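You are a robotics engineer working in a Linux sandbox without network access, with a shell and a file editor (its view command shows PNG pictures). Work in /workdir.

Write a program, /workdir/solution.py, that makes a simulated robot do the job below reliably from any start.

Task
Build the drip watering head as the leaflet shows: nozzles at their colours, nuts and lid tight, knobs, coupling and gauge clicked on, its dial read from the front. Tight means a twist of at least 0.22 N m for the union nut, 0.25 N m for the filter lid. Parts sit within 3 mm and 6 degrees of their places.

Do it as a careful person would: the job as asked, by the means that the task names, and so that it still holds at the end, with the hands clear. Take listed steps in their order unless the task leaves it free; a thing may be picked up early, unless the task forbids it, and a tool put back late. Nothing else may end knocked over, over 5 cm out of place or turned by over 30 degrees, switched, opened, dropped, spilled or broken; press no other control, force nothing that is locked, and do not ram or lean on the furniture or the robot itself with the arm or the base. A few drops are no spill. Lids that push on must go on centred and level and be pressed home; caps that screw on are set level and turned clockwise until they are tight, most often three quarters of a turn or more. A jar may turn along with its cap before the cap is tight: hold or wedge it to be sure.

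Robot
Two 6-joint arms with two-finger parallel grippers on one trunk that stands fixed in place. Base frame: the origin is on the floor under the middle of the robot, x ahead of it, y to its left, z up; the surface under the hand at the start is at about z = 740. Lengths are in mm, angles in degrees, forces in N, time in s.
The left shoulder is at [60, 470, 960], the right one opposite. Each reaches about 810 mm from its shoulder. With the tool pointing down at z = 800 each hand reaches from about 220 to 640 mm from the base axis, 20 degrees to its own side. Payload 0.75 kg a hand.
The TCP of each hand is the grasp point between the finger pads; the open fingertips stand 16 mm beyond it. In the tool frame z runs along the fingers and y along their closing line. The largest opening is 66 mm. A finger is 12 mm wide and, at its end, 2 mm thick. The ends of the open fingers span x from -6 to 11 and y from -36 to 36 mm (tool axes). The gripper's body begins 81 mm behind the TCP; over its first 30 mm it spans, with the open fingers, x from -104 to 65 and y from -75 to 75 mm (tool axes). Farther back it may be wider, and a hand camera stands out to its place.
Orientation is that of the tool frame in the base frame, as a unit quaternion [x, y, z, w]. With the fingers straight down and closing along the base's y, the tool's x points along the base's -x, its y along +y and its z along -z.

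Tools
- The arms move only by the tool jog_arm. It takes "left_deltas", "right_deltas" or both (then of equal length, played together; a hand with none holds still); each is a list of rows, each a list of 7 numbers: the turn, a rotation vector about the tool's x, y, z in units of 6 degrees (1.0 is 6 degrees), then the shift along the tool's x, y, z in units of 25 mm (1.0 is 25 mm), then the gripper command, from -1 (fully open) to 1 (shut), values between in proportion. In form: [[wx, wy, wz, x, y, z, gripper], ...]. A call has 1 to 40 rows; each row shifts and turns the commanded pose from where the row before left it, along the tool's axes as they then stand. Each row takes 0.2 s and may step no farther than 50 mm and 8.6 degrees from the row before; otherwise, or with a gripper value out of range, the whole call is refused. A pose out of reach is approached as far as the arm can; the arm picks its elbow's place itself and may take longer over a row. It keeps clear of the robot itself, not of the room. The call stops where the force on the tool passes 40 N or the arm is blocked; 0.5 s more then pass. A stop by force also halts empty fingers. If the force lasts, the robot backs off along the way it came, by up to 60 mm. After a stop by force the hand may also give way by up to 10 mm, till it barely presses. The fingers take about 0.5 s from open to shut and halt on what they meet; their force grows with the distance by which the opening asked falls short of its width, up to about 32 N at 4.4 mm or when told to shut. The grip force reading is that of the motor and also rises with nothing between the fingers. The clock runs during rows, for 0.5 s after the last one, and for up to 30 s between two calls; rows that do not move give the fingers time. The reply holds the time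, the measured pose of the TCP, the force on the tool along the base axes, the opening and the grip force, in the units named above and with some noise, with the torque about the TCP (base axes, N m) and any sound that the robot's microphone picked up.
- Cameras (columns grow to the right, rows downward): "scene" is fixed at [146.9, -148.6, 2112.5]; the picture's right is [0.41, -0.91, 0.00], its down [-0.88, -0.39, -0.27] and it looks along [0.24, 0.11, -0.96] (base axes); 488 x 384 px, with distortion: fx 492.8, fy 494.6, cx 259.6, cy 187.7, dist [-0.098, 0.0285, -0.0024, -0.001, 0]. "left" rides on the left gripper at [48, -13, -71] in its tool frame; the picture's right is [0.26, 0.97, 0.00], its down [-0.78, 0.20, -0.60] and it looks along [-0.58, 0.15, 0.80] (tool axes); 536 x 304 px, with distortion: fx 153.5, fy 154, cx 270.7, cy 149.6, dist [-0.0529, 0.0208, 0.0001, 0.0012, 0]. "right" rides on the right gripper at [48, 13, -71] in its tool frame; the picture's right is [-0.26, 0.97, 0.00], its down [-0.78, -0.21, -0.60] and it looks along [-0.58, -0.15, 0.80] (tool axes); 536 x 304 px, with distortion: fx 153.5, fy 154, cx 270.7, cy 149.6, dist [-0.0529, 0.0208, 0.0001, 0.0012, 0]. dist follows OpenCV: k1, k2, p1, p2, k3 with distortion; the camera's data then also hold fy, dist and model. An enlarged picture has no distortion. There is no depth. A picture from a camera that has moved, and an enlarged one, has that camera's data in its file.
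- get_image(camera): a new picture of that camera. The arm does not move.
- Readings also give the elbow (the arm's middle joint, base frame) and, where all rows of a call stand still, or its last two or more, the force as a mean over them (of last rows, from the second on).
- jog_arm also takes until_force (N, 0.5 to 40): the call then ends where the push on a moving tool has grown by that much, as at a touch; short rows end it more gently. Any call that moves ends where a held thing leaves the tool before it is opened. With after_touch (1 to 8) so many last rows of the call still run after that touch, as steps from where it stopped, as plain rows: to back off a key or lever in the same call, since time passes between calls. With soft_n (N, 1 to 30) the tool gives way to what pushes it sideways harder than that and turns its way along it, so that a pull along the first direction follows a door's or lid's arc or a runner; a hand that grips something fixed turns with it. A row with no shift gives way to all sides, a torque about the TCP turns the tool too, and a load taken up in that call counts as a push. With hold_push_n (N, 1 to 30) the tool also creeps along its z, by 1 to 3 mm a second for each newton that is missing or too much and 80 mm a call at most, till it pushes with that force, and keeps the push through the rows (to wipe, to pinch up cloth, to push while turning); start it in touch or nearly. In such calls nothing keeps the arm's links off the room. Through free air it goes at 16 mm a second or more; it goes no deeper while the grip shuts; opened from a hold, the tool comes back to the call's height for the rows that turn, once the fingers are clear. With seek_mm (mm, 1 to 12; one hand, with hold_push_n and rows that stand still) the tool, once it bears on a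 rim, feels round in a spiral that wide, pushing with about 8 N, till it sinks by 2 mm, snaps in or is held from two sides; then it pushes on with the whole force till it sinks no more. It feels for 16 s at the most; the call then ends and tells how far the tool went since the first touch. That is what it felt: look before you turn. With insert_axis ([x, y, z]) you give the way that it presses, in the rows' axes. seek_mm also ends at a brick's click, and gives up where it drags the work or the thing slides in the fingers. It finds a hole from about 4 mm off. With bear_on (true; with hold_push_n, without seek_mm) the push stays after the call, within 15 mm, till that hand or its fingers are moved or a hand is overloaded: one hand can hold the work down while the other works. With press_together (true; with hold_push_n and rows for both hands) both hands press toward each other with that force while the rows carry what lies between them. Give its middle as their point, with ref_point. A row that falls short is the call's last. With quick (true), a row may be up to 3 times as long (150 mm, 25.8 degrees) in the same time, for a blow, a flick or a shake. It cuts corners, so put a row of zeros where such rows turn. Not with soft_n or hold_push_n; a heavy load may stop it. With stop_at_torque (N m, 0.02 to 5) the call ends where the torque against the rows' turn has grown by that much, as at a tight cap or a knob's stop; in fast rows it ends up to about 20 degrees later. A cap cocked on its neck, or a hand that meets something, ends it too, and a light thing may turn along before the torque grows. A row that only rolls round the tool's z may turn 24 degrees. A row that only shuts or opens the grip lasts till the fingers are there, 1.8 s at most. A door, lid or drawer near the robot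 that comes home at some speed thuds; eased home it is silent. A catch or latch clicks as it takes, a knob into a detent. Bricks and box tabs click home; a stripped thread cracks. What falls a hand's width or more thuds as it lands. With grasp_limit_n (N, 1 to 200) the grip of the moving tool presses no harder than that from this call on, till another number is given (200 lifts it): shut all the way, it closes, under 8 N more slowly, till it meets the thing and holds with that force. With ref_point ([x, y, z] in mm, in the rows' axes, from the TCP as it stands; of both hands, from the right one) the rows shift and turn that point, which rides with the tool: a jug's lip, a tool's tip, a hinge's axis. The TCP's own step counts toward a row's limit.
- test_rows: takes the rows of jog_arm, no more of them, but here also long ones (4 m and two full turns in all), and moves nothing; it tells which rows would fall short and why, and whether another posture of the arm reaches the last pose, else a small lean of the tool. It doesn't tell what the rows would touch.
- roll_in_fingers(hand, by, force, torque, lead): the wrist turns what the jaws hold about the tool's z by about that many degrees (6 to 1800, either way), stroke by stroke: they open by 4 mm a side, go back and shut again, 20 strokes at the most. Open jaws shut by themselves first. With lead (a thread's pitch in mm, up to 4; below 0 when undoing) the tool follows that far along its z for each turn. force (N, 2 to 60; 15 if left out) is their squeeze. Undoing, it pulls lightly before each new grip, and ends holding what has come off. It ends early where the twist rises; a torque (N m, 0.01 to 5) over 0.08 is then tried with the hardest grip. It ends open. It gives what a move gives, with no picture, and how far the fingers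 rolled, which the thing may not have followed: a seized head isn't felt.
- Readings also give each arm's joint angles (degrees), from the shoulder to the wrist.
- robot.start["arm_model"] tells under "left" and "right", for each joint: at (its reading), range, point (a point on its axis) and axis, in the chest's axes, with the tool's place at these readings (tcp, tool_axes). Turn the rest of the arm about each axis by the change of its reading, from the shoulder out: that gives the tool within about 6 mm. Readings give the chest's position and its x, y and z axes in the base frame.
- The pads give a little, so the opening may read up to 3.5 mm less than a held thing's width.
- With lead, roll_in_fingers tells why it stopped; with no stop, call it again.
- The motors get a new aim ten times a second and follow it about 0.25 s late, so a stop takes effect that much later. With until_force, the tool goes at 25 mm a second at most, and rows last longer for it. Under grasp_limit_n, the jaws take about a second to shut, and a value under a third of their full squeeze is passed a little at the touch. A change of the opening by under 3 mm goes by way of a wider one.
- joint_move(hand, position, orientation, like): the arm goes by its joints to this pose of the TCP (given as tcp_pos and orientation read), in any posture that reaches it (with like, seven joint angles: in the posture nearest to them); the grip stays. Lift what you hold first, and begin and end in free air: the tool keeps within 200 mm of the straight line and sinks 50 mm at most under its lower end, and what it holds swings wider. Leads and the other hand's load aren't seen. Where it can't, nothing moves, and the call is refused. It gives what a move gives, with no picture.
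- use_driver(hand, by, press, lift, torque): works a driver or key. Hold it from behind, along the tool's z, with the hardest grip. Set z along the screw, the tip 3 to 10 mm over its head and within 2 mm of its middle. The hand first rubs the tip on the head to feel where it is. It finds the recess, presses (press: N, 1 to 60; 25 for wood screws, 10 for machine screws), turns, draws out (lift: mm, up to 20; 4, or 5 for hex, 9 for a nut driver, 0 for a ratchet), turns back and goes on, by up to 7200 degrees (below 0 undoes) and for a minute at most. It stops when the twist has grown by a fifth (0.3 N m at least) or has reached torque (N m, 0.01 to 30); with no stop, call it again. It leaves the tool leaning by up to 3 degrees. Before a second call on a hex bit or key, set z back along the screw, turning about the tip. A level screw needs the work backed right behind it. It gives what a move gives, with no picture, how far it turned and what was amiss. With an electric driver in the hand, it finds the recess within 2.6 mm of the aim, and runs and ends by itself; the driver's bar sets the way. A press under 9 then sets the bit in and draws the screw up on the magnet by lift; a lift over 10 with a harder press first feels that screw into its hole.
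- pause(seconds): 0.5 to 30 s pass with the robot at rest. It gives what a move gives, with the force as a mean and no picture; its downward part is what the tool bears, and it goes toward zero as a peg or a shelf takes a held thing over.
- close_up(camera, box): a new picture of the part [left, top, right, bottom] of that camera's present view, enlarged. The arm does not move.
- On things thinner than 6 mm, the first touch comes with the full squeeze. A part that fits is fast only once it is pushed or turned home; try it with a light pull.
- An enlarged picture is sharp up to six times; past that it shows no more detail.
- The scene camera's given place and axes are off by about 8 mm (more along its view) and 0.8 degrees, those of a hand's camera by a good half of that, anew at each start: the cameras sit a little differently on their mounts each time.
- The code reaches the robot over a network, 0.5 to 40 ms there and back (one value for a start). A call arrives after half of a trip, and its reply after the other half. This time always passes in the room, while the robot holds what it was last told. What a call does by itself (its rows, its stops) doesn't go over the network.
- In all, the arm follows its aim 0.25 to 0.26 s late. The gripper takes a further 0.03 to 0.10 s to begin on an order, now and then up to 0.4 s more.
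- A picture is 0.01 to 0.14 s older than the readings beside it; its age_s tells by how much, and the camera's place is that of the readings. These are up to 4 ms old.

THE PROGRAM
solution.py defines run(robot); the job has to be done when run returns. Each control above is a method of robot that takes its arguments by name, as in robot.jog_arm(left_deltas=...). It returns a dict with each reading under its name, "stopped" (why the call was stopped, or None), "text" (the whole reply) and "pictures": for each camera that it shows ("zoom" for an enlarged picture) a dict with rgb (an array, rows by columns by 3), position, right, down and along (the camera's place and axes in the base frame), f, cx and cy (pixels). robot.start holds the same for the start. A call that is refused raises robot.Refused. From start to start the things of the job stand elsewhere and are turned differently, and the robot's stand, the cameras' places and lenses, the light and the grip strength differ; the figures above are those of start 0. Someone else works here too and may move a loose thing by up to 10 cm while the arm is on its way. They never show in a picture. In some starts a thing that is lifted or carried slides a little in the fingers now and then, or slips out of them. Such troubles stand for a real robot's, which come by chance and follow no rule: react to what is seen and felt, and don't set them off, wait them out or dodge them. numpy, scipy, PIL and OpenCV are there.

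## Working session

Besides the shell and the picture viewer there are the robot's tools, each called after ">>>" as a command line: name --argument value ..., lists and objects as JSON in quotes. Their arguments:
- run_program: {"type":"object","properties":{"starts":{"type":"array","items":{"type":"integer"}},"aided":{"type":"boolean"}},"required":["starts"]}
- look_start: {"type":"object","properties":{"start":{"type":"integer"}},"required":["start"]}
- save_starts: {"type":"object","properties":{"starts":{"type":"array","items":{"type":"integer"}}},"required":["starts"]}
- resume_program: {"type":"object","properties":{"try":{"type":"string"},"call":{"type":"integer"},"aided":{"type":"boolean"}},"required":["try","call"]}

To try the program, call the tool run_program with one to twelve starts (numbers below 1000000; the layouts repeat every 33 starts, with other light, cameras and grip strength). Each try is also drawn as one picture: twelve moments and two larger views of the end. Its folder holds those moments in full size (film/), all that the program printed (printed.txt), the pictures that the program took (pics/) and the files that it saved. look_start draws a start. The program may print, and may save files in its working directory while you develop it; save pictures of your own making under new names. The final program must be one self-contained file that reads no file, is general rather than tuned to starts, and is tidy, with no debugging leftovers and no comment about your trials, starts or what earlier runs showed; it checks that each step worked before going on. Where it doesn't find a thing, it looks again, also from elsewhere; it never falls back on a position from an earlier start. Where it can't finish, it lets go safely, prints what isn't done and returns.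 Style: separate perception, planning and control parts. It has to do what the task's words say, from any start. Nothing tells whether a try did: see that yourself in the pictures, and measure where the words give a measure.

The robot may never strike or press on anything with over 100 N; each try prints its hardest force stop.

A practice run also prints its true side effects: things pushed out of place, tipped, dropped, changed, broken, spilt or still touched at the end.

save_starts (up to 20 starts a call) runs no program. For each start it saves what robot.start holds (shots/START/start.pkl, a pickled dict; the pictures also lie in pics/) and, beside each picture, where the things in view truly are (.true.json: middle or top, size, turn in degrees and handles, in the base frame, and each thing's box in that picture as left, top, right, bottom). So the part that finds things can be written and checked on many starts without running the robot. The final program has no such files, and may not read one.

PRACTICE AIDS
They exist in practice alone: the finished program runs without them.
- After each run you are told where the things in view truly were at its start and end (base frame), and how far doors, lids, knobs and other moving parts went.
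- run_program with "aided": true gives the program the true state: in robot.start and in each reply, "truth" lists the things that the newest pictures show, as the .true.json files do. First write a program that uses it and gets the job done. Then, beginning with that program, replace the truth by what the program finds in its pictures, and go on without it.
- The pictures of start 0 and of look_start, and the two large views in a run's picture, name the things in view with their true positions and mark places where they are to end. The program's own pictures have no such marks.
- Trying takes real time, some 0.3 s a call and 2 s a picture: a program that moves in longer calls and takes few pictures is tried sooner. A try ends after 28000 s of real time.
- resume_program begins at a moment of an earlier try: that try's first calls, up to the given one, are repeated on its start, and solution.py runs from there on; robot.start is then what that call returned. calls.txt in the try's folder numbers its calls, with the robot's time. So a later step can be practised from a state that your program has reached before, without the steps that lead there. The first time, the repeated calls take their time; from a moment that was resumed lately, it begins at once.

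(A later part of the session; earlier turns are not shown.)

```bash
cd /workdir; cat runs/019_start11/log.txt | cut -c1-260; echo ------; cat runs/019_start25/log.txt | cut -c1-260
```

```text
left 0.83
left 0.82
left 0.84
left 0.86
=== pick rubber seal [439. 315. 755.] pitch 0
rubber seal far 0.80 98 [-1.18 -3.6  -0.77]
near 0.98 206 [-0.22 -0.09 -1.17]
settle [ 0.04  0.15 -1.89  0.47  0.14 -0.11]
sink [ 0.49  0.13  0.5  -0.18 -0.15 -0.25]
at 0.99 226 [ 0.55 -0.32  0.32]
true miss [ 0.99 -0.15  0.83 -0.18 -0.15 -0.25]
closed 18.0 4.3 [] [-0.25  0.06  0.56 -0.19  0.01 -0.2 ]
18.0 4.4
held 0.98 171 change(tool) [ 1.16  0.46 -0.19  0.49 -0.57 -0.  ] gap 18.0 4.4
plate far 0.89 245 [-1.51 -0.22  0.96] [-0.08  0.04 -0.07]
held2 0.98 173 change(tool) [ 0.08 -0.02 -0.23 -0.32 -0.05 -0.  ] gap 18.0 4.5
plate near 0.91 241 [-0.83 -0.22  1.35] [-0.14 -0.05 -0.15]
settle [-0.2   0.26 -0.19  0.55 -0.28 -0.32]
cmd --1.0 part-rim [-0.83 -1.02  1.91] tilt 0.4 F [-0.3  2.   4.2] gap 18.0 4 []
cmd -1.0 part-rim [-1.01 -0.82 -0.71] tilt 0.2 F [-1.4 -0.2  6.5] gap 18.0 4 []
cmd -2.5 part-rim [-0.91 -0.88 -0.79] tilt 0.2 F [-0.1  0.1 11.5] gap 18.0 4 []
open []
after 0.91 293 [-0.79 -0.09  0.69] [-0.1   0.04 -0.12]
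PLACED rubber seal 0.67 [-79.79 -63.93  68.14] tilt 8.1
=== pick nozzle [504. 384. 748.] pitch 0
nozzle far 0.96 83 [ 2.79 -4.07 -3.01]
near 0.94 139 [ 0.05 -0.42  1.48]
settle [-0.19 -0.44 -0.19 -0.37  0.28 -0.19]
sink [ 0.21 -0.25  1.29 -0.05 -0.17  0.07]
at 0.78 136 [-1.01 -0.37 -0.21]
true miss [-0.85 -0.6   1.1  -0.05 -0.17  0.07]
closed 11.6 18.5 [] [-2.16 -0.1   0.58  0.01  0.06  0.12]
11.6 18.1
held 0.90 91 change(tool) [ 0.17  0.46 -1.48 -0.9  -2.11  0.  ] gap 11.6 18.2
plate far 0.91 291 [-0.52 -0.09  0.25] [0.13 0.18 0.  ]
held2 0.91 91 change(tool) [-0.04  0.07  0.2  -0.08  0.05 -0.  ] gap 11.6 18.2
plate near 0.97 251 [-0.29  0.01  0.43] [-0.04 -0.06 -0.08]
settle [ 0.15  0.25 -0.56  0.08  0.25 -0.14]
cmd --1.0 part-rim [0.28 0.83 0.75] tilt 0.1 F [-5.1  4.8  2.4] gap 11.6 18 []
cmd -3.0 part-rim [-0.04  0.27 -3.12] tilt 0.3 F [-2.9  2.6  3.6] gap 11.6 18 []
cmd -7.0 part-rim [ 0.04  0.47 -5.6 ] tilt 0.4 F [-2.7  3.2  6.6] gap 11.6 18 []
open []
after 0.92 311 [-0.31 -0.06  0.43] [ 0.    0.03 -0.04]
PLACED nozzle 0.89 [-77.96 -57.47  47.3 ] tilt 0.8
=== pick union nut [575. 459. 748.] pitch 0
union nut far 0.89 141 [ 1.67 -5.94  2.78]
near 0.94 232 [ 0.17 -0.41 -1.15]
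settle [-0.2  -0.42 -1.17 -0.27  0.21 -0.06]
sink [ 3.11  0.91  0.61  0.11 -0.61 -0.1 ]
at 0.94 254 [-0.32 -0.34 -0.47]
true miss [ 2.62  0.53  0.18  0.11 -0.61 -0.1 ]
closed 34.2 23.1 [] [ 1.74 -0.23  0.63 -0.03 -0.33 -0.02]
34.2 22.3
held 0.99 218 change(tool) [-0.57 -0.18 -0.49 -0.47 -0.54 -0.  ] gap 34.2 23.2
plate far 0.82 491 [ 0.54 -0.35 -0.17] [-0.08  0.44 -0.11]
held2 0.93 222 change(tool) [ 0.04 -0.09  0.03  0.51  0.25  0.  ] gap 34.2 23.0
plate near 0.85 394 [ 0.05  0.04 -0.33] [-0.34  0.25  0.02]
settle [-0.14 -0.09 -2.77  0.08 -0.04 -0.01]
cmd --1.0 part-rim [0.79 0.01 1.18] tilt 0.1 F [ 1.2 -2.1  4.8] gap 34.2 23 []
cmd -20.0 part-rim [  0.38   0.37 -19.28] tilt 0.2 F [ 1.1 -2.2  4.7] gap 34.2 23 []
cmd -38.0 part-rim [ -0.61  -0.02 -37.56] tilt 0.1 F [0.5 1.6 4.7] gap 34.2 23 []
cmd -41.0 part-rim [  0.33  -0.78 -38.99] tilt 0.4 F [ 0.5 -1.6  8.1] gap 34.2 22 []
cmd -44.0 part-rim [  0.46  -1.92 -41.74] tilt 0.5 F [-1.1 -0.5  7.6] gap 34.2 23 []
cmd -47.0 part-rim [  0.63  -2.   -41.81] tilt 0.5 F [-1.3 -0.1 15.3] gap 34.2 24 []
press 2 part-rim [  0.55  -2.17 -41.92] tilt 0.5 F [-3.5  2.4 16. ] gap 33.9 23 []
turn q 19.3 c-q 0.71 Tz 0.04 [ -0.24  -2.78 -42.73] [-0.5 -3.4 17.9] gap 33.9 23 []
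tight 0.63 342 [-0.25 -2.1   0.11] [ 1.41 -0.08 -0.14]
more q 20.7 c-q 0.82 Tz 0.05 [ -0.35  -2.89 -42.81] [-7.9  5.9 14.2] gap 33.6 23 []
more q 21.6 c-q 1.40 Tz 0.19 [ -0.42  -2.93 -42.9 ] [-2.1 -0.2 16.4] gap 33.6 23 []
more q 23.0 c-q 1.51 Tz 0.21 [ -0.42  -2.96 -42.91] [-2.4 -0.1 16.6] gap 33.6 23 []
more q 24.9 c-q 1.11 Tz 0.11 [ -0.45  -2.97 -42.82] [-3.8  0.8 17. ] gap 33.6 23 []
more q 26.6 c-q 0.91 Tz 0.03 [ -0.52  -3.01 -42.85] [-3.1  1.  18.3] gap 33.6 23 []
more q 27.6 c-q 1.39 Tz 0.22 [ -0.56  -2.95 -42.94] [-6.   3.5 16. ] gap 33.6 23 []
hard q 27.7 c-q 1.31 Tz 0.22 [ -0.53  -2.92 -42.94] [-6.4  3.2 15.6] gap 33.6 23 []
more q 29.1 c-q 1.43 Tz 0.23 [ -0.64  -2.96 -42.9 ] [-6.2  2.8 16. ] gap 33.6 23 []
more q 31.2 c-q 0.85 Tz -0.03 [ -0.97  -3.08 -43.35] [-2.5 -0.3 15. ] gap 33.6 23 []
more q 32.3 c-q 1.22 Tz 0.17 [ -1.12  -3.37 -43.8 ] [-7.8  4.6 16.8] gap 33.3 23 []
more q 34.8 c-q 1.21 Tz 0.19 [ -1.34  -3.31 -43.89] [-7.8  6.  14.6] gap 33.3 23 []
more q 37.8 c-q 0.71 Tz 0.04 [ -1.37  -3.31 -43.87] [-6.3  4.2 15.3] gap 33.3 23 []
more q 39.9 c-q 1.09 Tz 0.22 [ -1.53  -3.21 -44.  ] [-6.7  3.9 14.1] gap 33.3 23 []
more q 43.8 c-q 0.70 Tz 0.04 [ -1.66  -3.14 -43.99] [-3.9  2.6 15.7] gap 33.3 23 []
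more q 46.9 c-q 1.13 Tz 0.08 [ -2.03  -3.03 -44.23] [-2.1 -0.4 15.6] gap 33.3 24 []
more q 50.7 c-q 0.80 Tz 0.06 [ -2.21  -2.87 -44.43] [-1.5 -2.1 16.4] gap 33.1 24 []
more q 54.8 c-q 1.21 Tz 0.12 [ -2.32  -2.89 -44.6 ] [-5.6  1.7 16.8] gap 33.1 22 []
more q 59.3 c-q 1.22 Tz 0.19 [ -2.53  -2.77 -44.7 ] [-6.6  3.3 16.7] gap 33.1 24 []
more q 63.7 c-q 1.28 Tz 0.20 [ -2.82  -2.35 -44.39] [-6.1  3.7 17.8] gap 33.1 23 []
ease q 63.7 c-q -0.00 Tz 0.04 [ -2.87  -2.31 -44.41] [-9.3  5.6 16.5] gap 33.1 22 []
open []
after 0.83 338 [-0.28  0.34  0.03] [-0.23  0.17 -0.05]
PLACED union nut 0.88 [-76.71 -59.13  56.3 ] tilt 0.6
=== pick valve knob [643. 453. 748.] pitch 2
valve knob far 0.81 104 [-0.37 -5.74  1.38]
near 0.82 176 [ 0.65  0.09 -2.04]
settle [ 0.38 -0.04 -0.79 -0.35  0.12 -0.07]
sink [ 0.52  0.3   0.99  0.26 -0.36 -0.02]
at 0.81 191 [-0.68 -0.24 -0.3 ]
true miss [-0.26 -0.01  0.71  0.26 -0.36 -0.02]
closed 27.0 22.7 [] [-1.75  0.27  0.69  0.57  0.09  0.04]
27.0 23.0
held 0.93 152 change(tool) [-1.77  0.36  1.14 -1.78 -2.9   0.1 ] gap 27.0 23.2
plate far 0.87 333 [-0.24  0.55 -0.93] [ 0.12 -0.14 -0.03]
held2 0.91 149 change(tool) [ 0.15 -0.16 -2.1  -2.25 -6.71  0.13] gap 27.0 23.1
plate near 0.76 209 [ 0.05  0.12 -0.45] [ 0.26 -0.06 -0.2 ]
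settle [-0.68  0.06 -1.9   0.47  0.21 -0.56]
cmd --1.0 part-rim [-0.3  -0.31  1.8 ] tilt 0.2 F [-5.7  4.2  3.3] gap 27.0 24 []
cmd -1.0 part-rim [ 0.55 -0.44 -0.43] tilt 0.2 F [ 1.6 -1.5  5.8] gap 27.0 23 []
cmd -3.0 part-rim [ 0.21 -0.47 -0.79] tilt 0.1 F [ 1.6 -0.5  8.3] gap 27.0 23 []
cmd -5.0 part-rim [-0.61  0.14 -5.69] tilt 0.2 F [-0.9  0.1  5.4] gap 27.0 23 []
cmd -7.0 part-rim [-0.87  0.26 -7.19] tilt 0.2 F [-2.3  3.1  6.2] gap 27.0 23 []
cmd -9.0 part-rim [-0.8   0.21 -7.31] tilt 0.2 F [-1.4  1.1  9.7] gap 27.0 24 []
cmd -11.0 part-rim [-0.73  0.13 -7.68] tilt 0.1 F [ 1.1 -1.5 12.9] gap 27.0 23 []
press 4 part-rim [-1.06  0.29 -8.74] tilt 0.1 F [-2.7  2.6 13.5] gap 27.0 23 ['heard: snap']
press 8 part-rim [ -1.28   0.45 -10.85] tilt 0.4 F [-3.5  3.2 15. ] gap 27.3 23 []
press 12 part-rim [ -1.03  -0.02 -12.63] tilt 0.4 F [-1.4  0.6 17.7] gap 27.3 23 []
press 16 part-rim [ -0.74   0.04 -15.17] tilt 0.8 F [-0.4 -2.1 17.6] gap 27.3 23 []
press 20 part-rim [ -1.05   0.05 -16.89] tilt 1.0 F [-5.   1.6 21.4] gap 27.3 23 []
press 24 part-rim [ -0.9    0.1  -17.02] tilt 1.1 F [-2.2 -0.5 25.3] gap 27.3 23 []
press 0 part-rim [ -1.38   0.48 -16.44] tilt 0.4 F [ 3.8 -2.3 -0.9] gap 27.3 23 ['heard: pop']
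open ['heard: snap']
after 0.89 239 [ 0.13  0.24 -0.35] [-0.02 -0.24  0.  ]
PLACED valve knob 0.88 [-79.34  -0.1   50.03] tilt 3.3
------
right 0.83
right 0.87
right 0.84
right 0.88
=== pick filter screen [ 643. -281.  748.] pitch 12
filter screen far 0.94 277 [-0.63  3.61 -0.45]
near 0.96 425 [ 0.23  0.16 -0.31]
settle [ 0.   -0.45 -1.36  0.12  0.65  0.25]
sink [-0.65 -0.58  1.43  0.01  0.04  0.16]
at 0.95 434 [-0.11 -0.15 -0.38]
true miss [-0.75 -0.73  1.05  0.01  0.04  0.16]
closed 26.9 17.9 [] [-0.47  0.08  2.56  0.33 -0.13  0.26]
26.9 17.9
held 0.98 401 change(tool) [-0.23  0.2  -1.88 -0.18 -0.35  0.04] gap 26.9 17.9
plate far 0.78 727 [-0.45 -0.03  0.51] [0.04 0.15 0.09]
held2 0.93 392 change(tool) [ 0.08 -0.09 -0.    0.1   0.12 -0.02] gap 26.9 17.9
plate near 0.79 634 [-0.64 -0.11  1.01] [0.03 0.11 0.13]
settle [ 0.28  0.11  0.55  0.04 -0.64 -0.77]
cmd --1.0 part-rim [1.17 1.61 3.31] tilt 0.4 F [ 7.4 16.5 -3. ] gap 26.9 18 []
cmd -16.0 part-rim [  1.3    1.   -15.41] tilt 0.5 F [1.4 2.  3.9] gap 26.9 18 []
cmd -30.0 part-rim [  1.15   1.47 -27.22] tilt 0.6 F [0.1 1.5 4. ] gap 26.9 18 []
cmd -34.0 part-rim [  0.83   1.65 -31.3 ] tilt 0.6 F [0.8 1.5 3.8] gap 26.9 17 []
cmd -36.0 part-rim [  0.42   0.93 -32.89] tilt 0.2 F [-3.1 -6.1  3.2] gap 26.9 18 []
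open []
after 0.76 605 [-0.62 -0.35  0.42] [-0.04  0.19  0.11]
PLACED filter screen 0.74 [ 1.48 64.5  41.57] tilt 1.5
=== pick filter gasket [ 455. -260.  755.] pitch 0
filter gasket far 0.88 222 [0.55 3.06 1.27]
near 0.90 351 [-0.33  0.02 -0.33]
settle [-0.17 -0.44 -3.79  0.03  0.31 -0.25]
sink [ 0.42  0.33  0.36 -0.16 -0.23  0.46]
at 0.90 370 [ 0.02  0.17 -0.09]
true miss [ 0.36  0.56  0.28 -0.16 -0.23  0.46]
closed 57.7 6.2 [] [ 1.09  0.68  1.26 -0.1  -0.45  0.48]
57.7 6.2
```

```bash
cd /workdir; cat src/10_geometry.py src/20_models.py
```

```text
"""Builds the drip watering head that the leaflet shows.

Lengths are in mm, angles in degrees and forces in N. A pose is a 4 x 4 matrix in the base frame.
The parts of this file: geometry, models, perception, planning, control, the job.
"""
import itertools
from dataclasses import dataclass, field

import cv2
import numpy as np
from scipy.spatial import ConvexHull
from scipy.spatial.transform import Rotation

cv2.setNumThreads(1)

HANDS = ("left", "right")
UP = np.array([0.0, 0.0, 1.0])


class Trouble(Exception):
    """A step did not work; the caller may try again."""


# ======================================================================================
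# Geometry
# ======================================================================================

def rot(vector):
    """The rotation matrix of a rotation vector."""
    return cv2.Rodrigues(np.radians(np.asarray(vector, float)))[0]


def rotvec(matrix):
    return Rotation.from_matrix(matrix).as_rotvec(degrees=True)


def pose(place=(0, 0, 0), turn=np.eye(3)):
    result = np.eye(4)
    result[:3, :3], result[:3, 3] = turn, place
    return result


def flat_pose(x, y, z, yaw=0.0):
    return pose((x, y, z), rot(UP * yaw))


def inverse(a):
    return pose(-a[:3, :3].T @ a[:3, 3], a[:3, :3].T)


def carry(a, points):
    return np.asarray(points, float) @ a[:3, :3].T + a[:3, 3]


def shifted(a, by):
    return pose(a[:3, 3] + by, a[:3, :3])


def moved(a, twist):
    """The pose shifted by twist[:3] and turned about its own origin by twist[3:], in base axes."""
    return pose(a[:3, 3] + twist[:3], rot(twist[3:]) @ a[:3, :3])


def twist_between(a, b):
    return np.r_[b[:3, 3] - a[:3, 3], rotvec(b[:3, :3] @ a[:3, :3].T)]


def length(vector):
    return np.linalg.norm(vector, axis=-1)


def unit(vector):
    return vector / (length(vector)[..., None] + 1e-12)


def heading(vector):
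    return np.degrees(np.arctan2(vector[1], vector[0]))


def wrap(angle):
    return (angle + 180) % 360 - 180


def turn_onto(a, b):
    """The shortest rotation vector that takes direction a to direction b."""
    axis = np.cross(a, b)
    return unit(axis) * np.degrees(np.arctan2(length(axis), a @ b))


def angle_between(a, b):
    return np.degrees(np.arctan2(length(np.cross(a, b)), a @ b))


def swing(axis, a, b):
    """The angle about an axis that brings direction a nearest to direction b."""
    return np.degrees(np.arctan2(np.cross(a, b) @ axis, a @ b - (a @ axis) * (b @ axis)))


def tool_turn(yaw, pitch=0.0):
    """Fingers down, pitched forward toward the heading yaw, with the camera behind them."""
    return rot(UP * yaw) @ rot((0, -pitch, 0)) @ np.diag([-1.0, 1.0, -1.0])


class Kinematics:
    """One arm's chain of six joints."""

    JOINTS = [0, 1, 3, 4, 5, 6]
    REACH = 594.0

    def __init__(self, model, chest):
        self.zero = np.array(model["at"])[self.JOINTS]
        self.limits = np.array(model["range"])[self.JOINTS]
        self.points = np.array(model["point"])[self.JOINTS] + chest
        self.axes = unit(np.array(model["axis"])[self.JOINTS])
        self.tool = pose(model["tcp"] + chest, Rotation.from_matrix(np.transpose(model["tool_axes"])).as_matrix())
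        self.shoulder = self.points[1]
        self.wrist = carry(inverse(self.tool), self.points[4])
        links = self.points[[2, 4]] - self.points[[1, 2]]
        self.links, self.bend = length(links), angle_between(*links)

    def chain(self, angles):
        """The tool's pose, and a point and the direction of each joint's axis."""
        frame, points, axes = np.eye(4), [], []
        for axis, point, angle in zip(self.axes, self.points, angles - self.zero):
            points.append(carry(frame, point))
            axes.append(frame[:3, :3] @ axis)
            turn = rot(axis * angle)
            frame = frame @ pose(point - turn @ point, turn)
        return frame @ self.tool, np.array(points), np.array(axes)

    def forward(self, angles):
        return self.chain(angles)[0]

    def jacobian(self, angles, local=(0, 0, 0)):
        """The tool's pose, and the twist of a point of the tool for one degree of each joint."""
        tool, points, axes = self.chain(angles)
        return tool, np.vstack([np.radians(np.cross(axes, carry(tool, local) - points)).T, axes.T])

    def span(self, goal):
        """How far the wrist is from the shoulder in a pose."""
        return length(carry(goal, self.wrist) - self.shoulder)

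    def backward(self, goal):
        """The joint angles for a pose; None near a joint's end, a stretched elbow or a straight wrist."""
        wrist, span, (upper, lower) = carry(goal, self.wrist), self.span(goal), self.links
        if not 200 < span < self.REACH:
            return None
        angles = self.zero.copy()
        angles[2] += np.degrees(np.arccos((span ** 2 - upper ** 2 - lower ** 2) / (2 * upper * lower))) - self.bend
        for joint in (0, 1):
            _, points, axes = self.chain(angles)
            angles[joint] += swing(axes[joint], points[4] - points[joint], wrist - points[joint])
        _, points, _ = self.chain(angles)
        angles[4] = angle_between(points[4] - points[2], goal[:3, 2])
        if angles[4] < 15:
            return None
        for joint, column in ((3, 2), (5, 0)):
            tool, _, axes = self.chain(angles)
            angles[joint] = wrap(angles[joint] + swing(axes[joint], tool[:3, column], goal[:3, column]))
        tool, jacobian = self.jacobian(angles)
        angles += np.linalg.solve(jacobian, twist_between(tool, goal))
        return angles if ((angles > self.limits[:, 0] + 8) & (angles < self.limits[:, 1] - 8)).all() else None

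    def weight_torques(self, angles):
        """About how many N m the arm's own weight puts on each joint."""
        tool, points, axes = self.chain(angles)
        middles = [0.3 * points[1] + 0.7 * points[2], (points[2] + points[4]) / 2, carry(tool, (-15, 0, -130))]
        torques = np.zeros(6)
        for joint, first in ((1, 0), (2, 1), (3, 2), (4, 2)):
            arm = np.sum(middles[first:] - points[joint], axis=0)
            torques[joint] = np.cross(arm, -0.0088 * UP) @ axes[joint]
        return torques


# ======================================================================================
# Models: the shapes of the hand, the plate and the parts
# ======================================================================================

TABLE = 740.0
BOARD = TABLE + 8.0


class Shape:
    """The edges that a thing shows in a picture, and the cylinders that it fills."""

    def __init__(self):
        self.circles, self.walls, self.pipes, self.lines, self.cylinders = [], [], [], [], []

    def add_post(self, x, y, sections, circles):
        """An upright round thing: sections are (radius, z, radius, z), circles (radius, z)."""
        for r0, z0, r1, z1 in sections:
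            self.walls.append((x, y, r0, z0, r1, z1))
            self.cylinders.append((x, y, z0, x, y, z1, min(r0, r1)))
        self.circles += [(x, y, z, r) for r, z in circles]

    def add_pipe(self, a, b, radius):
        self.pipes.append((np.array(a, float), np.array(b, float), radius))
        self.cylinders.append((*a, *b, radius))

    def add_lines(self, *corners):
        self.lines += [(np.array(a, float), np.array(b, float)) for a, b in zip(corners, corners[1:])]

    def solids(self, at):
        """Rows of (one end, other end, radius) in the base frame."""
        c = np.array(self.cylinders, float).reshape(-1, 7)
        return np.c_[carry(at, c[:, :3]), carry(at, c[:, 3:6]), c[:, 6]]

    def edges(self, eye, step):
        """Points on the edges as seen from the eye, and the edges' directions there."""
        points, directions, lines = [], [], list(self.lines)
        for x, y, z, r in self.circles:
            a = np.linspace(0, 2 * np.pi, max(12, int(2 * np.pi * r / step)), endpoint=False)
            points.append(np.stack([x + r * np.cos(a), y + r * np.sin(a), z + 0 * a], 1))
            directions.append(np.stack([-np.sin(a), np.cos(a), 0 * a], 1))
        for x, y, r0, z0, r1, z1 in self.walls:
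            to_eye = eye - (x, y, z0)
            cosine = (r0 + to_eye[2] * (r1 - r0) / (z1 - z0)) / (np.hypot(*to_eye[:2]) + 1e-9)
            for side in (-1, 1) if abs(cosine) < 1 else ():
                a = np.arctan2(to_eye[1], to_eye[0]) + side * np.arccos(cosine)
                out = np.array([np.cos(a), np.sin(a), 0])
                lines.append((r0 * out + (x, y, z0), r1 * out + (x, y, z1)))
        for a, b, r in self.pipes:
            axis = unit(b - a)
            to_eye = eye - a - axis * ((eye - a) @ axis)
            cosine = min(r / length(to_eye), 1)
            for side in (-1, 1):
                out = cosine * unit(to_eye) + side * np.sqrt(1 - cosine ** 2) * np.cross(axis, unit(to_eye))
                lines.append((a + r * out, b + r * out))
        for a, b in lines:
            count = max(1, int(length(b - a) / step))
            points.append(a + ((np.arange(count) + 0.5) / count)[:, None] * (b - a))
            directions.append(np.tile(unit(b - a), (count, 1)))
        return np.vstack(points), np.vstack(directions)


# One finger in tool axes, with y counted outward from half the opening: z, x from, x to, y from, y to.
FINGER = [(16, -1.2, 8.5, 0, 2.1), (-30, -17.6, 18, 4.4, 21.7), (-47, -23, 26.5, 6, 26), (-81, -26, 26, 7, 28)]
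FINGERTIP = np.array([3.6, 0.0, 16.0])
FINGER_CORNERS = np.array([[(x, y, z) for x in (x0, x1) for y in (y0, y1)] for z, x0, x1, y0, y1 in FINGER])
FINGER_PLANES = [np.unique(ConvexHull(np.vstack(pair)).equations.round(5), axis=0)
                 for pair in zip(FINGER_CORNERS, FINGER_CORNERS[1:])]


def finger_shape(gap):
    """The straight outlines of the open fingertips, in tool axes."""
    shape = Shape()
    for side in (-1, 1):
        for line in ([(0.0, -0.08, 16), (7.3, -0.08, 16)], [(-1.87, 0.1, 14.2), (-14.05, 3.44, -20)],
                     [(8.92, 2.91, 14.08), (13.45, 12.32, -8)]):
            shape.add_lines(*[(x, side * (gap / 2 + y), z) for x, y, z in line])
    return shape


# The plate's frame lies on the table under its middle, with the labels toward -y.
PLATE_SIZE = np.array([119.4, 99.5, 15.0])
COLUMNS = {"red": -78.0, "blue": 0.0, "yellow": 78.0}
LABEL_ROW, OUTLET_ROW, VALVE_ROW, REAR_ROW = -86.8, -58.3, 1.7, 65.7


def plate_shape():
    shape, (w, d, top), pipe = Shape(), PLATE_SIZE, 27.35
    for x in COLUMNS.values():
        shape.add_post(x, OUTLET_ROW, [(13.0, top, 13.0, 46.3), (13.25, 46.3, 13.25, 56.4)],
                       [(13.0, top), (13.25, 46.3), (13.25, 56.4), (10.65, 56.4)])
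        shape.add_post(x, VALVE_ROW, [(14.95, top, 14.95, 47.25), (3.5, 47.25, 3.5, 58.1)],
                       [(14.95, top), (14.95, 47.25), (3.5, 47.25), (3.5, 58.1)])
        shape.add_pipe((x, OUTLET_ROW, pipe), (x, VALVE_ROW, pipe), 9.0)
        shape.add_lines((x + 27.8, -96.3, top), (x + 27.8, -77.2, top), (x - 27.8, -77.2, top), (x - 27.8, -96.3, top))
    for x, body, shoulder, stud, end in ((-78, 15.65, 45.55, 7.3, 63.6), (78, 13.6, 45.45, 4.4, 57.6)):
        shape.add_post(x, REAR_ROW, [(body, top, body, shoulder), (stud, shoulder, stud, end)],
                       [(body, top), (body, shoulder), (stud, shoulder), (stud, end)])
    shape.add_post(0, REAR_ROW, [(28.8, top, 28.8, 61.4), (23.65, 61.4, 23.65, 78.4)],
                   [(28.8, top), (28.8, 61.4), (23.65, 78.4), (20.55, 78.4)])
    for y in (VALVE_ROW, REAR_ROW):
        shape.add_pipe((-78, y, pipe), (78, y, pipe), 11.05)
    shape.add_pipe((0, VALVE_ROW, pipe), (0, REAR_ROW, pipe), 11.05)
    shape.add_lines(*[(x * w, y * d, top - 0.5) for x, y in ((-1, -1), (1, -1), (1, 1), (-1, 1), (-1, -1))])
    return shape


PLATE = plate_shape()


def lathe(profile, circles):
    """A round part from its outline and its visible circles, both as (radius, z)."""
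    shape = Shape()
    shape.add_post(0, 0, [(*a, *b) for a, b in zip(profile, profile[1:]) if b[1] > a[1]], circles)
    return shape


@dataclass(eq=False)
class Kind:
    """A kind of part. Its frame lies in the middle of its underside."""
    name: str
    shape: Shape
    radius: float
    height: float
    grip_width: float
    grip_height: float      # of the fingertips over its underside
    squeeze: float
    raised: float = 0.0     # how high its holder keeps it over the board


SCREEN = Kind("filter screen", lathe([(14, 0), (14, 47.5)], [(14, z) for z in (0.5, 5, 15, 19, 29, 33, 43)]
                                     + [(13, 48), (10.3, 48)]), 14, 48, 28, 37, 20)
GASKET = Kind("filter gasket", lathe([(29, 1), (29, 3)], [(29, 0.9), (28, 4), (25, 4)]), 29, 4, 58, 1.8, 4, raised=7)
LID = Kind("filter lid", lathe([(28.9, 0.5), (28.9, 29)], [(28.7, 0.5), (28.4, 30)]), 29, 30, 58, 14, 30)
COUPLING = Kind("coupling", lathe([(14.6, 0), (14.6, 19.5), (12.4, 19.5), (12.4, 29), (6.3, 33), (6.3, 47), (5, 52)],
                                  [(14.5, 0.5), (14.3, 19.5), (12.4, 29), (3.6, 52)]), 15, 52, 30, 8, 30)
GAUGE = Kind("gauge", lathe([(11, 0), (11, 16), (21.7, 16), (21.7, 31)], [(11, 0.3), (21.7, 16), (20.7, 32)]),
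             22, 32, 44, 19, 30)
KNOB = Kind("valve knob", lathe([(13.9, 0.5), (13.9, 19)], [(13.7, 0.7), (13.45, 20)]), 14, 20, 28, 9, 30)
SEAL = Kind("rubber seal", lathe([(10, 1), (10, 4)], [(10, 0.9), (9, 5), (5, 5)]), 10, 5, 20, 2.3, 6, raised=7)
NOZZLE = Kind("nozzle", lathe([(10, 0), (10, 6.8), (6.4, 6.8), (6.4, 32.5), (2.9, 35), (2.9, 43), (2.2, 46)],
                              [(10, 6.8), (2.2, 46)]), 10, 46, 13, 21, 20)
NUT = Kind("union nut", lathe([(17.8, 0.5), (17.8, 15)], [(17.6, 0.5), (17.05, 16), (7.4, 16)]), 18, 16, 36, 5, 30)
```

```bash
cd /workdir; cat src/30_vision.py src/40_calibration.py
```

```text
# ======================================================================================
# Perception: pictures
# ======================================================================================

NO_SOLIDS = np.zeros((0, 7))


def hidden_by(solids, eye, points, margin):
    """Which points lie behind one of the cylinders, each grown by the margin."""
    axis = solids[:, 3:6] - solids[:, :3]
    height, axis, origin, rays = length(axis), unit(axis), eye - solids[:, :3], points - eye
    level, climb = (origin * axis).sum(1), rays @ axis.T
    a = (rays ** 2).sum(1)[:, None] - climb ** 2 + 1e-9
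    b = rays @ origin.T - climb * level
    c = (origin ** 2).sum(1) - level ** 2 - (solids[:, 6] + margin) ** 2
    root = np.sqrt(np.maximum(b * b - a * c, 0))
    climb = np.where(abs(climb) < 1e-6, 1e-6, climb)
    ends = (-margin - level) / climb, (height + margin - level) / climb
    enter, leave = np.maximum((-b - root) / a, np.minimum(*ends)), np.minimum((-b + root) / a, np.maximum(*ends))
    return ((enter < leave) & (enter < 1) & (leave > 0)).any(1)


class View:
    """An undistorted picture, with the pose of its camera and of the hand that carries it."""

    def __init__(self, picture, camera, tool=None, gap=0.0):
        self.rgb = picture["rgb"]
        self.size = np.array(self.rgb.shape[1::-1])
        self.focal, self.centre = picture["f"], np.array([picture["cx"], picture["cy"]])
        self.camera, self.tool, self.gap = camera, tool, gap
        self.smooth = cv2.GaussianBlur(self.rgb.astype(np.float32), (0, 0), 0.9)
        self.grain = float(np.percentile(length(np.diff(self.smooth[::3], axis=1)), 30))
        self.maps = {}

    @property
    def eye(self):
        return self.camera[:3, 3]

    def local(self, points):
        return (points - self.eye) @ self.camera[:3, :3]

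    def pixels(self, points):
        local = self.local(points)
        return local[..., :2] / np.maximum(local[..., 2:], 1) * self.focal + self.centre

    def on_level(self, pixels, z):
        """Where the rays through the pixels meet a level plane."""
        flat = (pixels - self.centre) / self.focal
        rays = np.concatenate([flat, np.ones_like(flat[..., :1])], -1) @ self.camera[:3, :3].T
        return self.eye + rays * (z - self.eye[2]) / np.minimum(rays[..., 2:], -1e-3)

    def scale(self, point):
        """Pixels per mm at a point."""
        return self.focal / max(self.local(point)[2], 30)

    def behind_fingers(self, points, margin=0.7):
        hidden = np.zeros(len(points), bool)
        if self.tool is None:
            return hidden
        local = carry(inverse(self.tool), np.vstack([self.eye, points]))
        for side, planes in itertools.product((-1, 1), FINGER_PLANES):
            outside = (local * (1, side, 1) - (0, self.gap / 2, 0)) @ planes[:, :3].T + planes[:, 3] - margin
            slope = outside[1:] - outside[0]
            crossing = -outside[0] / np.where(abs(slope) < 1e-9, 1e-9, slope)
            hidden |= np.where(slope < 0, crossing, 0).max(1) < np.where(slope >= 0, crossing, 1).min(1).clip(max=1)
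        return hidden

    def shows(self, points, own=NO_SOLIDS, others=NO_SOLIDS):
        pixels = self.pixels(points)
        shown = (self.local(points)[:, 2] > 10) & (pixels > 3).all(1) & (pixels < self.size - 4).all(1)
        shown[shown] = ~hidden_by(own, self.eye, points[shown], -0.35)
        shown[shown] = ~(hidden_by(others, self.eye, points[shown], 0.7) | self.behind_fingers(points[shown]))
        return shown

    def outline(self, shape, at, others=NO_SOLIDS, spacing=5.0):
        """The visible edge points of a shape (in its own frame), their pixels and their normals."""
        points, directions = shape.edges(carry(inverse(at), self.eye), spacing / self.scale(at[:3, 3]))
        shown = self.shows(carry(at, points), shape.solids(at), others)
        points, directions = points[shown], directions[shown]
        pixels = self.pixels(carry(at, points))
        along = unit(self.pixels(carry(at, points + 0.1 * directions)) - pixels)
        return points, pixels, along[:, ::-1] * (1, -1)

    def sample(self, pixels):
        pixels = pixels.astype(np.float32)
        return cv2.remap(self.smooth, pixels[..., 0], pixels[..., 1], cv2.INTER_LINEAR, borderMode=cv2.BORDER_REPLICATE)

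    def edges_across(self, pixels, normals, reach):
        """Along each normal: the offsets of the picture's edges, and their strengths from 0 to 1."""
        offsets, along = np.arange(-reach - 2, reach + 3), normals[:, None, ::-1] * (1, -1)
        line = pixels[:, None] + offsets[:, None] * normals[:, None]
        before, middle, after = (self.sample(line + k * along) for k in (-1.5, 0, 1.5))
        profile = (before + middle + after) / 3
        slope = length(profile[:, 2:] - profile[:, :-2]) / 2
        left, top, right = slope[:, :-2], slope[:, 1:-1], slope[:, 2:]
        crosswise = length(after - before)[:, 2:-2] / 3
        floor = 1.2 + 1.5 * self.grain
        peak = (top >= left) & (top > right) & (top > floor) & (top > 1.3 * crosswise)
        where = offsets[2:-2] + np.where(peak, 0.5 * (left - right) / np.minimum(left - 2 * top + right, -1e-6), 0)
        return where, np.where(peak, top / (top + 2 * floor), 0)

    def direction_maps(self, shrink):
        """How much each pixel of the shrunken picture looks like an edge of each of 8 directions."""
        if shrink not in self.maps:
            small = cv2.resize(self.smooth, None, fx=1 / shrink, fy=1 / shrink, interpolation=cv2.INTER_AREA)
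            gx, gy = cv2.Sobel(small, -1, 1, 0) / 8, cv2.Sobel(small, -1, 0, 1) / 8
            xx, xy, yy = (gx * gx).sum(2), (gx * gy).sum(2), (gy * gy).sum(2)
            strength = np.sqrt(xx + yy) / (np.sqrt(xx + yy) + 12)
            maps = []
            for a in np.arange(8) * np.pi / 8:
                share = (xx * np.cos(a) ** 2 + xy * np.sin(2 * a) + yy * np.sin(a) ** 2) / (xx + yy + 1e-3)
                maps.append(cv2.GaussianBlur((share ** 3 - 0.3) * strength, (0, 0), 0.8))
            self.maps[shrink] = np.array(maps, np.float32)
        return self.maps[shrink]


@dataclass
class Fit:
    pose: np.ndarray
    score: float = 0.0      # the share of the visible outline that lies on edges of the picture
    points: int = 0


def slide(view, shape, at, reach, grain, others=NO_SOLIDS):
    """Slides a shape level, by up to the reach, to where its outline fits best; gives the pose and a score."""
    scale = view.scale(at[:3, 3])
    shrink = int(max(1, round(grain * scale)))
    _, pixels, normals = view.outline(shape, at, others, spacing=2.5 * shrink)
    if len(pixels) < 8:
        return at, 0.0
    span = int(reach * scale / shrink) + 1
    maps = np.pad(view.direction_maps(shrink), ((0, 0), (span, span + 1), (span, span + 1)))
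    windows = np.lib.stride_tricks.sliding_window_view(maps, (2 * span + 1, 2 * span + 1), axis=(1, 2))
    cells = ((pixels + 0.5) / shrink).astype(int)
    bins = np.round(np.arctan2(normals[:, 1], normals[:, 0]) / np.pi * 8).astype(int) % 8
    scores = windows[bins, cells[:, 1], cells[:, 0]].mean(0)
    step = (np.array(np.unravel_index(scores.argmax(), scores.shape))[::-1] - span) * shrink
    here, there = view.on_level(np.array([pixels.mean(0), pixels.mean(0) + step]), at[2, 3] + 10)
    return shifted(at, there - here), float(scores.max())


def fit_edges(view, shape, start, spread, capture, others=NO_SOLIDS, prior=None, worth=15):
    """Moves a shape till its outline lies on the picture's edges, which may be `capture` mm away.

    `spread` tells how far the pose may be from the prior one (by default the start), as a twist.
    `worth` is the number of independent measurements that the whole outline is good for.
    """
    at, prior = start, start if prior is None else prior
    scale, stiffness = view.scale(start[:3, 3]), np.diag(1 / np.square(spread))
    fine = max(0.8, 0.15 * scale)
    rounds = int(np.log(max(capture * scale / fine, 1)) / np.log(1.5)) + 2
    for width in np.geomspace(max(capture * scale, fine), fine, rounds):
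        points, pixels, normals = view.outline(shape, at, others)
        if len(points) < 10:
            return Fit(start)
        where, strength = view.edges_across(pixels, normals, int(2.5 * width) + 1)
        for _ in range(4):
            world = carry(at, points)
            offset = ((view.pixels(world) - pixels) * normals).sum(1)
            weights = strength * np.exp(-0.5 * ((where - offset[:, None]) / width) ** 2)
            total = weights.sum(1)
            error = (weights * where).sum(1) / (total + 1e-9) - offset
            trust = total / (total + 0.2) * min(1, worth / len(points)) / (0.5 * width) ** 2
            local = view.local(world)
            pull = np.c_[normals, -(normals * local[:, :2]).sum(1) / local[:, 2]] * view.focal / local[:, 2:]
            pull = pull @ view.camera[:3, :3].T
            jacobian = np.c_[pull, np.radians(np.cross(world - at[:3, 3], pull))]
            at = moved(at, np.linalg.solve(jacobian.T @ (jacobian * trust[:, None]) + stiffness,
                                           jacobian.T @ (trust * error) + stiffness @ twist_between(at, prior)))
    near = (strength > 0) & (abs(where - offset[:, None]) < max(1.2, 0.35 * scale))
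    return Fit(at, float(near.any(1).mean()), len(points))


# ======================================================================================
# Perception: where the hands, their cameras and the plate truly are
# ======================================================================================

def picture_pose(picture):
    axes = np.column_stack([picture["right"], picture["down"], picture["along"]])
    return pose(picture["position"], Rotation.from_matrix(axes).as_matrix())


def read_pose(reply, hand):
    return pose(reply[hand + "_tcp_pos"], Rotation.from_quat(reply[hand + "_orientation"]).as_matrix())


@dataclass(eq=False)
class Mark:
    """A thing that stands still at a known height while it is looked at."""
    x: float
    y: float
    z: float
    yaw: float = 0.0

    @property
    def pose(self):
        return flat_pose(self.x, self.y, self.z, self.yaw)


class Calibration:
    """Learns from sightings of marks how far each arm lies from its readings.

    For each arm it keeps the joints' zero errors, their give under the arm's weight, and a turn of
    the camera about the fingertips.
    """

    SPREAD = np.array([2.0, 2.0, 2.0, 4.0, 2.5, 4.0] + [0.02, 0.15, 0.5, 0.7, 0.7, 0.02] + [0.35] * 3)
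    PLATE_NOISE = np.array([0.35] * 3 + [0.1] * 3)
    PART_NOISE = np.array([1.2] * 3 + [1e6] * 3)

    def __init__(self, start):
        chest = np.array(start["chest position"])
        self.arms = {h: Kinematics(start["arm_model"][h], chest) for h in HANDS}
        self.mounts = {h: inverse(read_pose(start, h)) @ picture_pose(start["pictures"][h]) for h in HANDS}
        self.errors = {h: np.zeros(len(self.SPREAD)) for h in HANDS}
        self.sightings = {h: [] for h in HANDS}

    def joint_errors(self, hand, angles):
        return self.errors[hand][:6] + self.errors[hand][6:12] * self.arms[hand].weight_torques(angles)

    def mount(self, hand):
        return moved(pose(FINGERTIP), np.r_[0, 0, 0, self.errors[hand][12:]]) @ pose(-FINGERTIP) @ self.mounts[hand]

    def add_sighting(self, hand, angles, mark, seen, noise):
        """Takes in a mark's pose as the camera saw it. The first sightings and the latest ones are kept."""
        sightings = self.sightings[hand]
        sightings.append((angles, self.arms[hand].weight_torques(angles), mark, seen, noise))
        if len(sightings) > 24:
            del sightings[10]
        for _ in range(4):
            if self.refine() < 0.2:
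                break

    def refine(self):
        """One step of robust least squares over all sightings; gives the step's size."""
        n = len(self.SPREAD)
        marks = list(dict.fromkeys(sighting[2] for hand in HANDS for sighting in self.sightings[hand]))
        stiffness = np.r_[np.tile(self.SPREAD ** -2, 2), np.full(3 * len(marks), 1e-4)]
        normal = np.diag(stiffness)
        pull = -stiffness * np.r_[self.errors["left"], self.errors["right"], np.zeros(3 * len(marks))]
        for side, hand in enumerate(HANDS):
            errors, mount = self.errors[hand], self.mount(hand)
            for angles, torques, mark, seen, noise in self.sightings[hand]:
                local = mount @ seen
                point = FINGERTIP if noise is self.PLATE_NOISE else local[:3, 3]
                tool, joints = self.arms[hand].jacobian(angles + errors[:6] + errors[6:12] * torques, point)
                miss = twist_between(tool @ pose(point), mark.pose @ inverse(local) @ pose(point)) / noise
                jacobian, first = np.zeros((6, len(stiffness))), n * side
                jacobian[:, first:first + 12] = np.c_[joints, joints * torques]
                lever = tool[:3, :3] @ (point - FINGERTIP)
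                jacobian[:, first + 12:first + n] = np.c_[np.radians(np.cross(tool[:3, :3].T, lever)), tool[:3, :3].T].T
                first = 2 * n + 3 * marks.index(mark)
                jacobian[:2, first:first + 2] = -np.eye(2)
                jacobian[:, first + 2] = -np.r_[np.radians(np.cross(UP, carry(tool, point) - mark.pose[:3, 3])), UP]
                jacobian /= noise[:, None]
                trust = max(0.02, 1 / (1 + miss @ miss / 25))
                normal += trust * jacobian.T @ jacobian
                pull += trust * jacobian.T @ miss
        step = np.linalg.solve(normal, pull)
        for side, hand in enumerate(HANDS):
            self.errors[hand] += step[side * n:side * n + n]
        for mark, (x, y, yaw) in zip(marks, step[2 * n:].reshape(-1, 3)):
            mark.x, mark.y, mark.yaw = mark.x + x, mark.y + y, mark.yaw + yaw
        return np.abs(step[:2 * n]).max()


def find_mount(picture, mount, gap):
    """Where the camera sits on the hand, from its picture of the open fingertips."""
    shape, tips = finger_shape(gap), pose(turn=tool_turn(0))
    shape.lines = [(a - FINGERTIP, b - FINGERTIP) for a, b in shape.lines]
    view, fits = View(picture, tips @ pose(-FINGERTIP) @ mount), []
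    for depth in (-7, 0, 7):
        start, _ = slide(view, shape, shifted(tips, depth * unit(view.eye)), 16, 0.8)
        fits.append(fit_edges(view, shape, start, [8, 8, 8, 0.4, 0.4, 0.4], 1.5, prior=tips, worth=40))
    best = max(fits, key=lambda fit: fit.score)
    return pose(FINGERTIP) @ inverse(best.pose) @ view.camera, best.score
```

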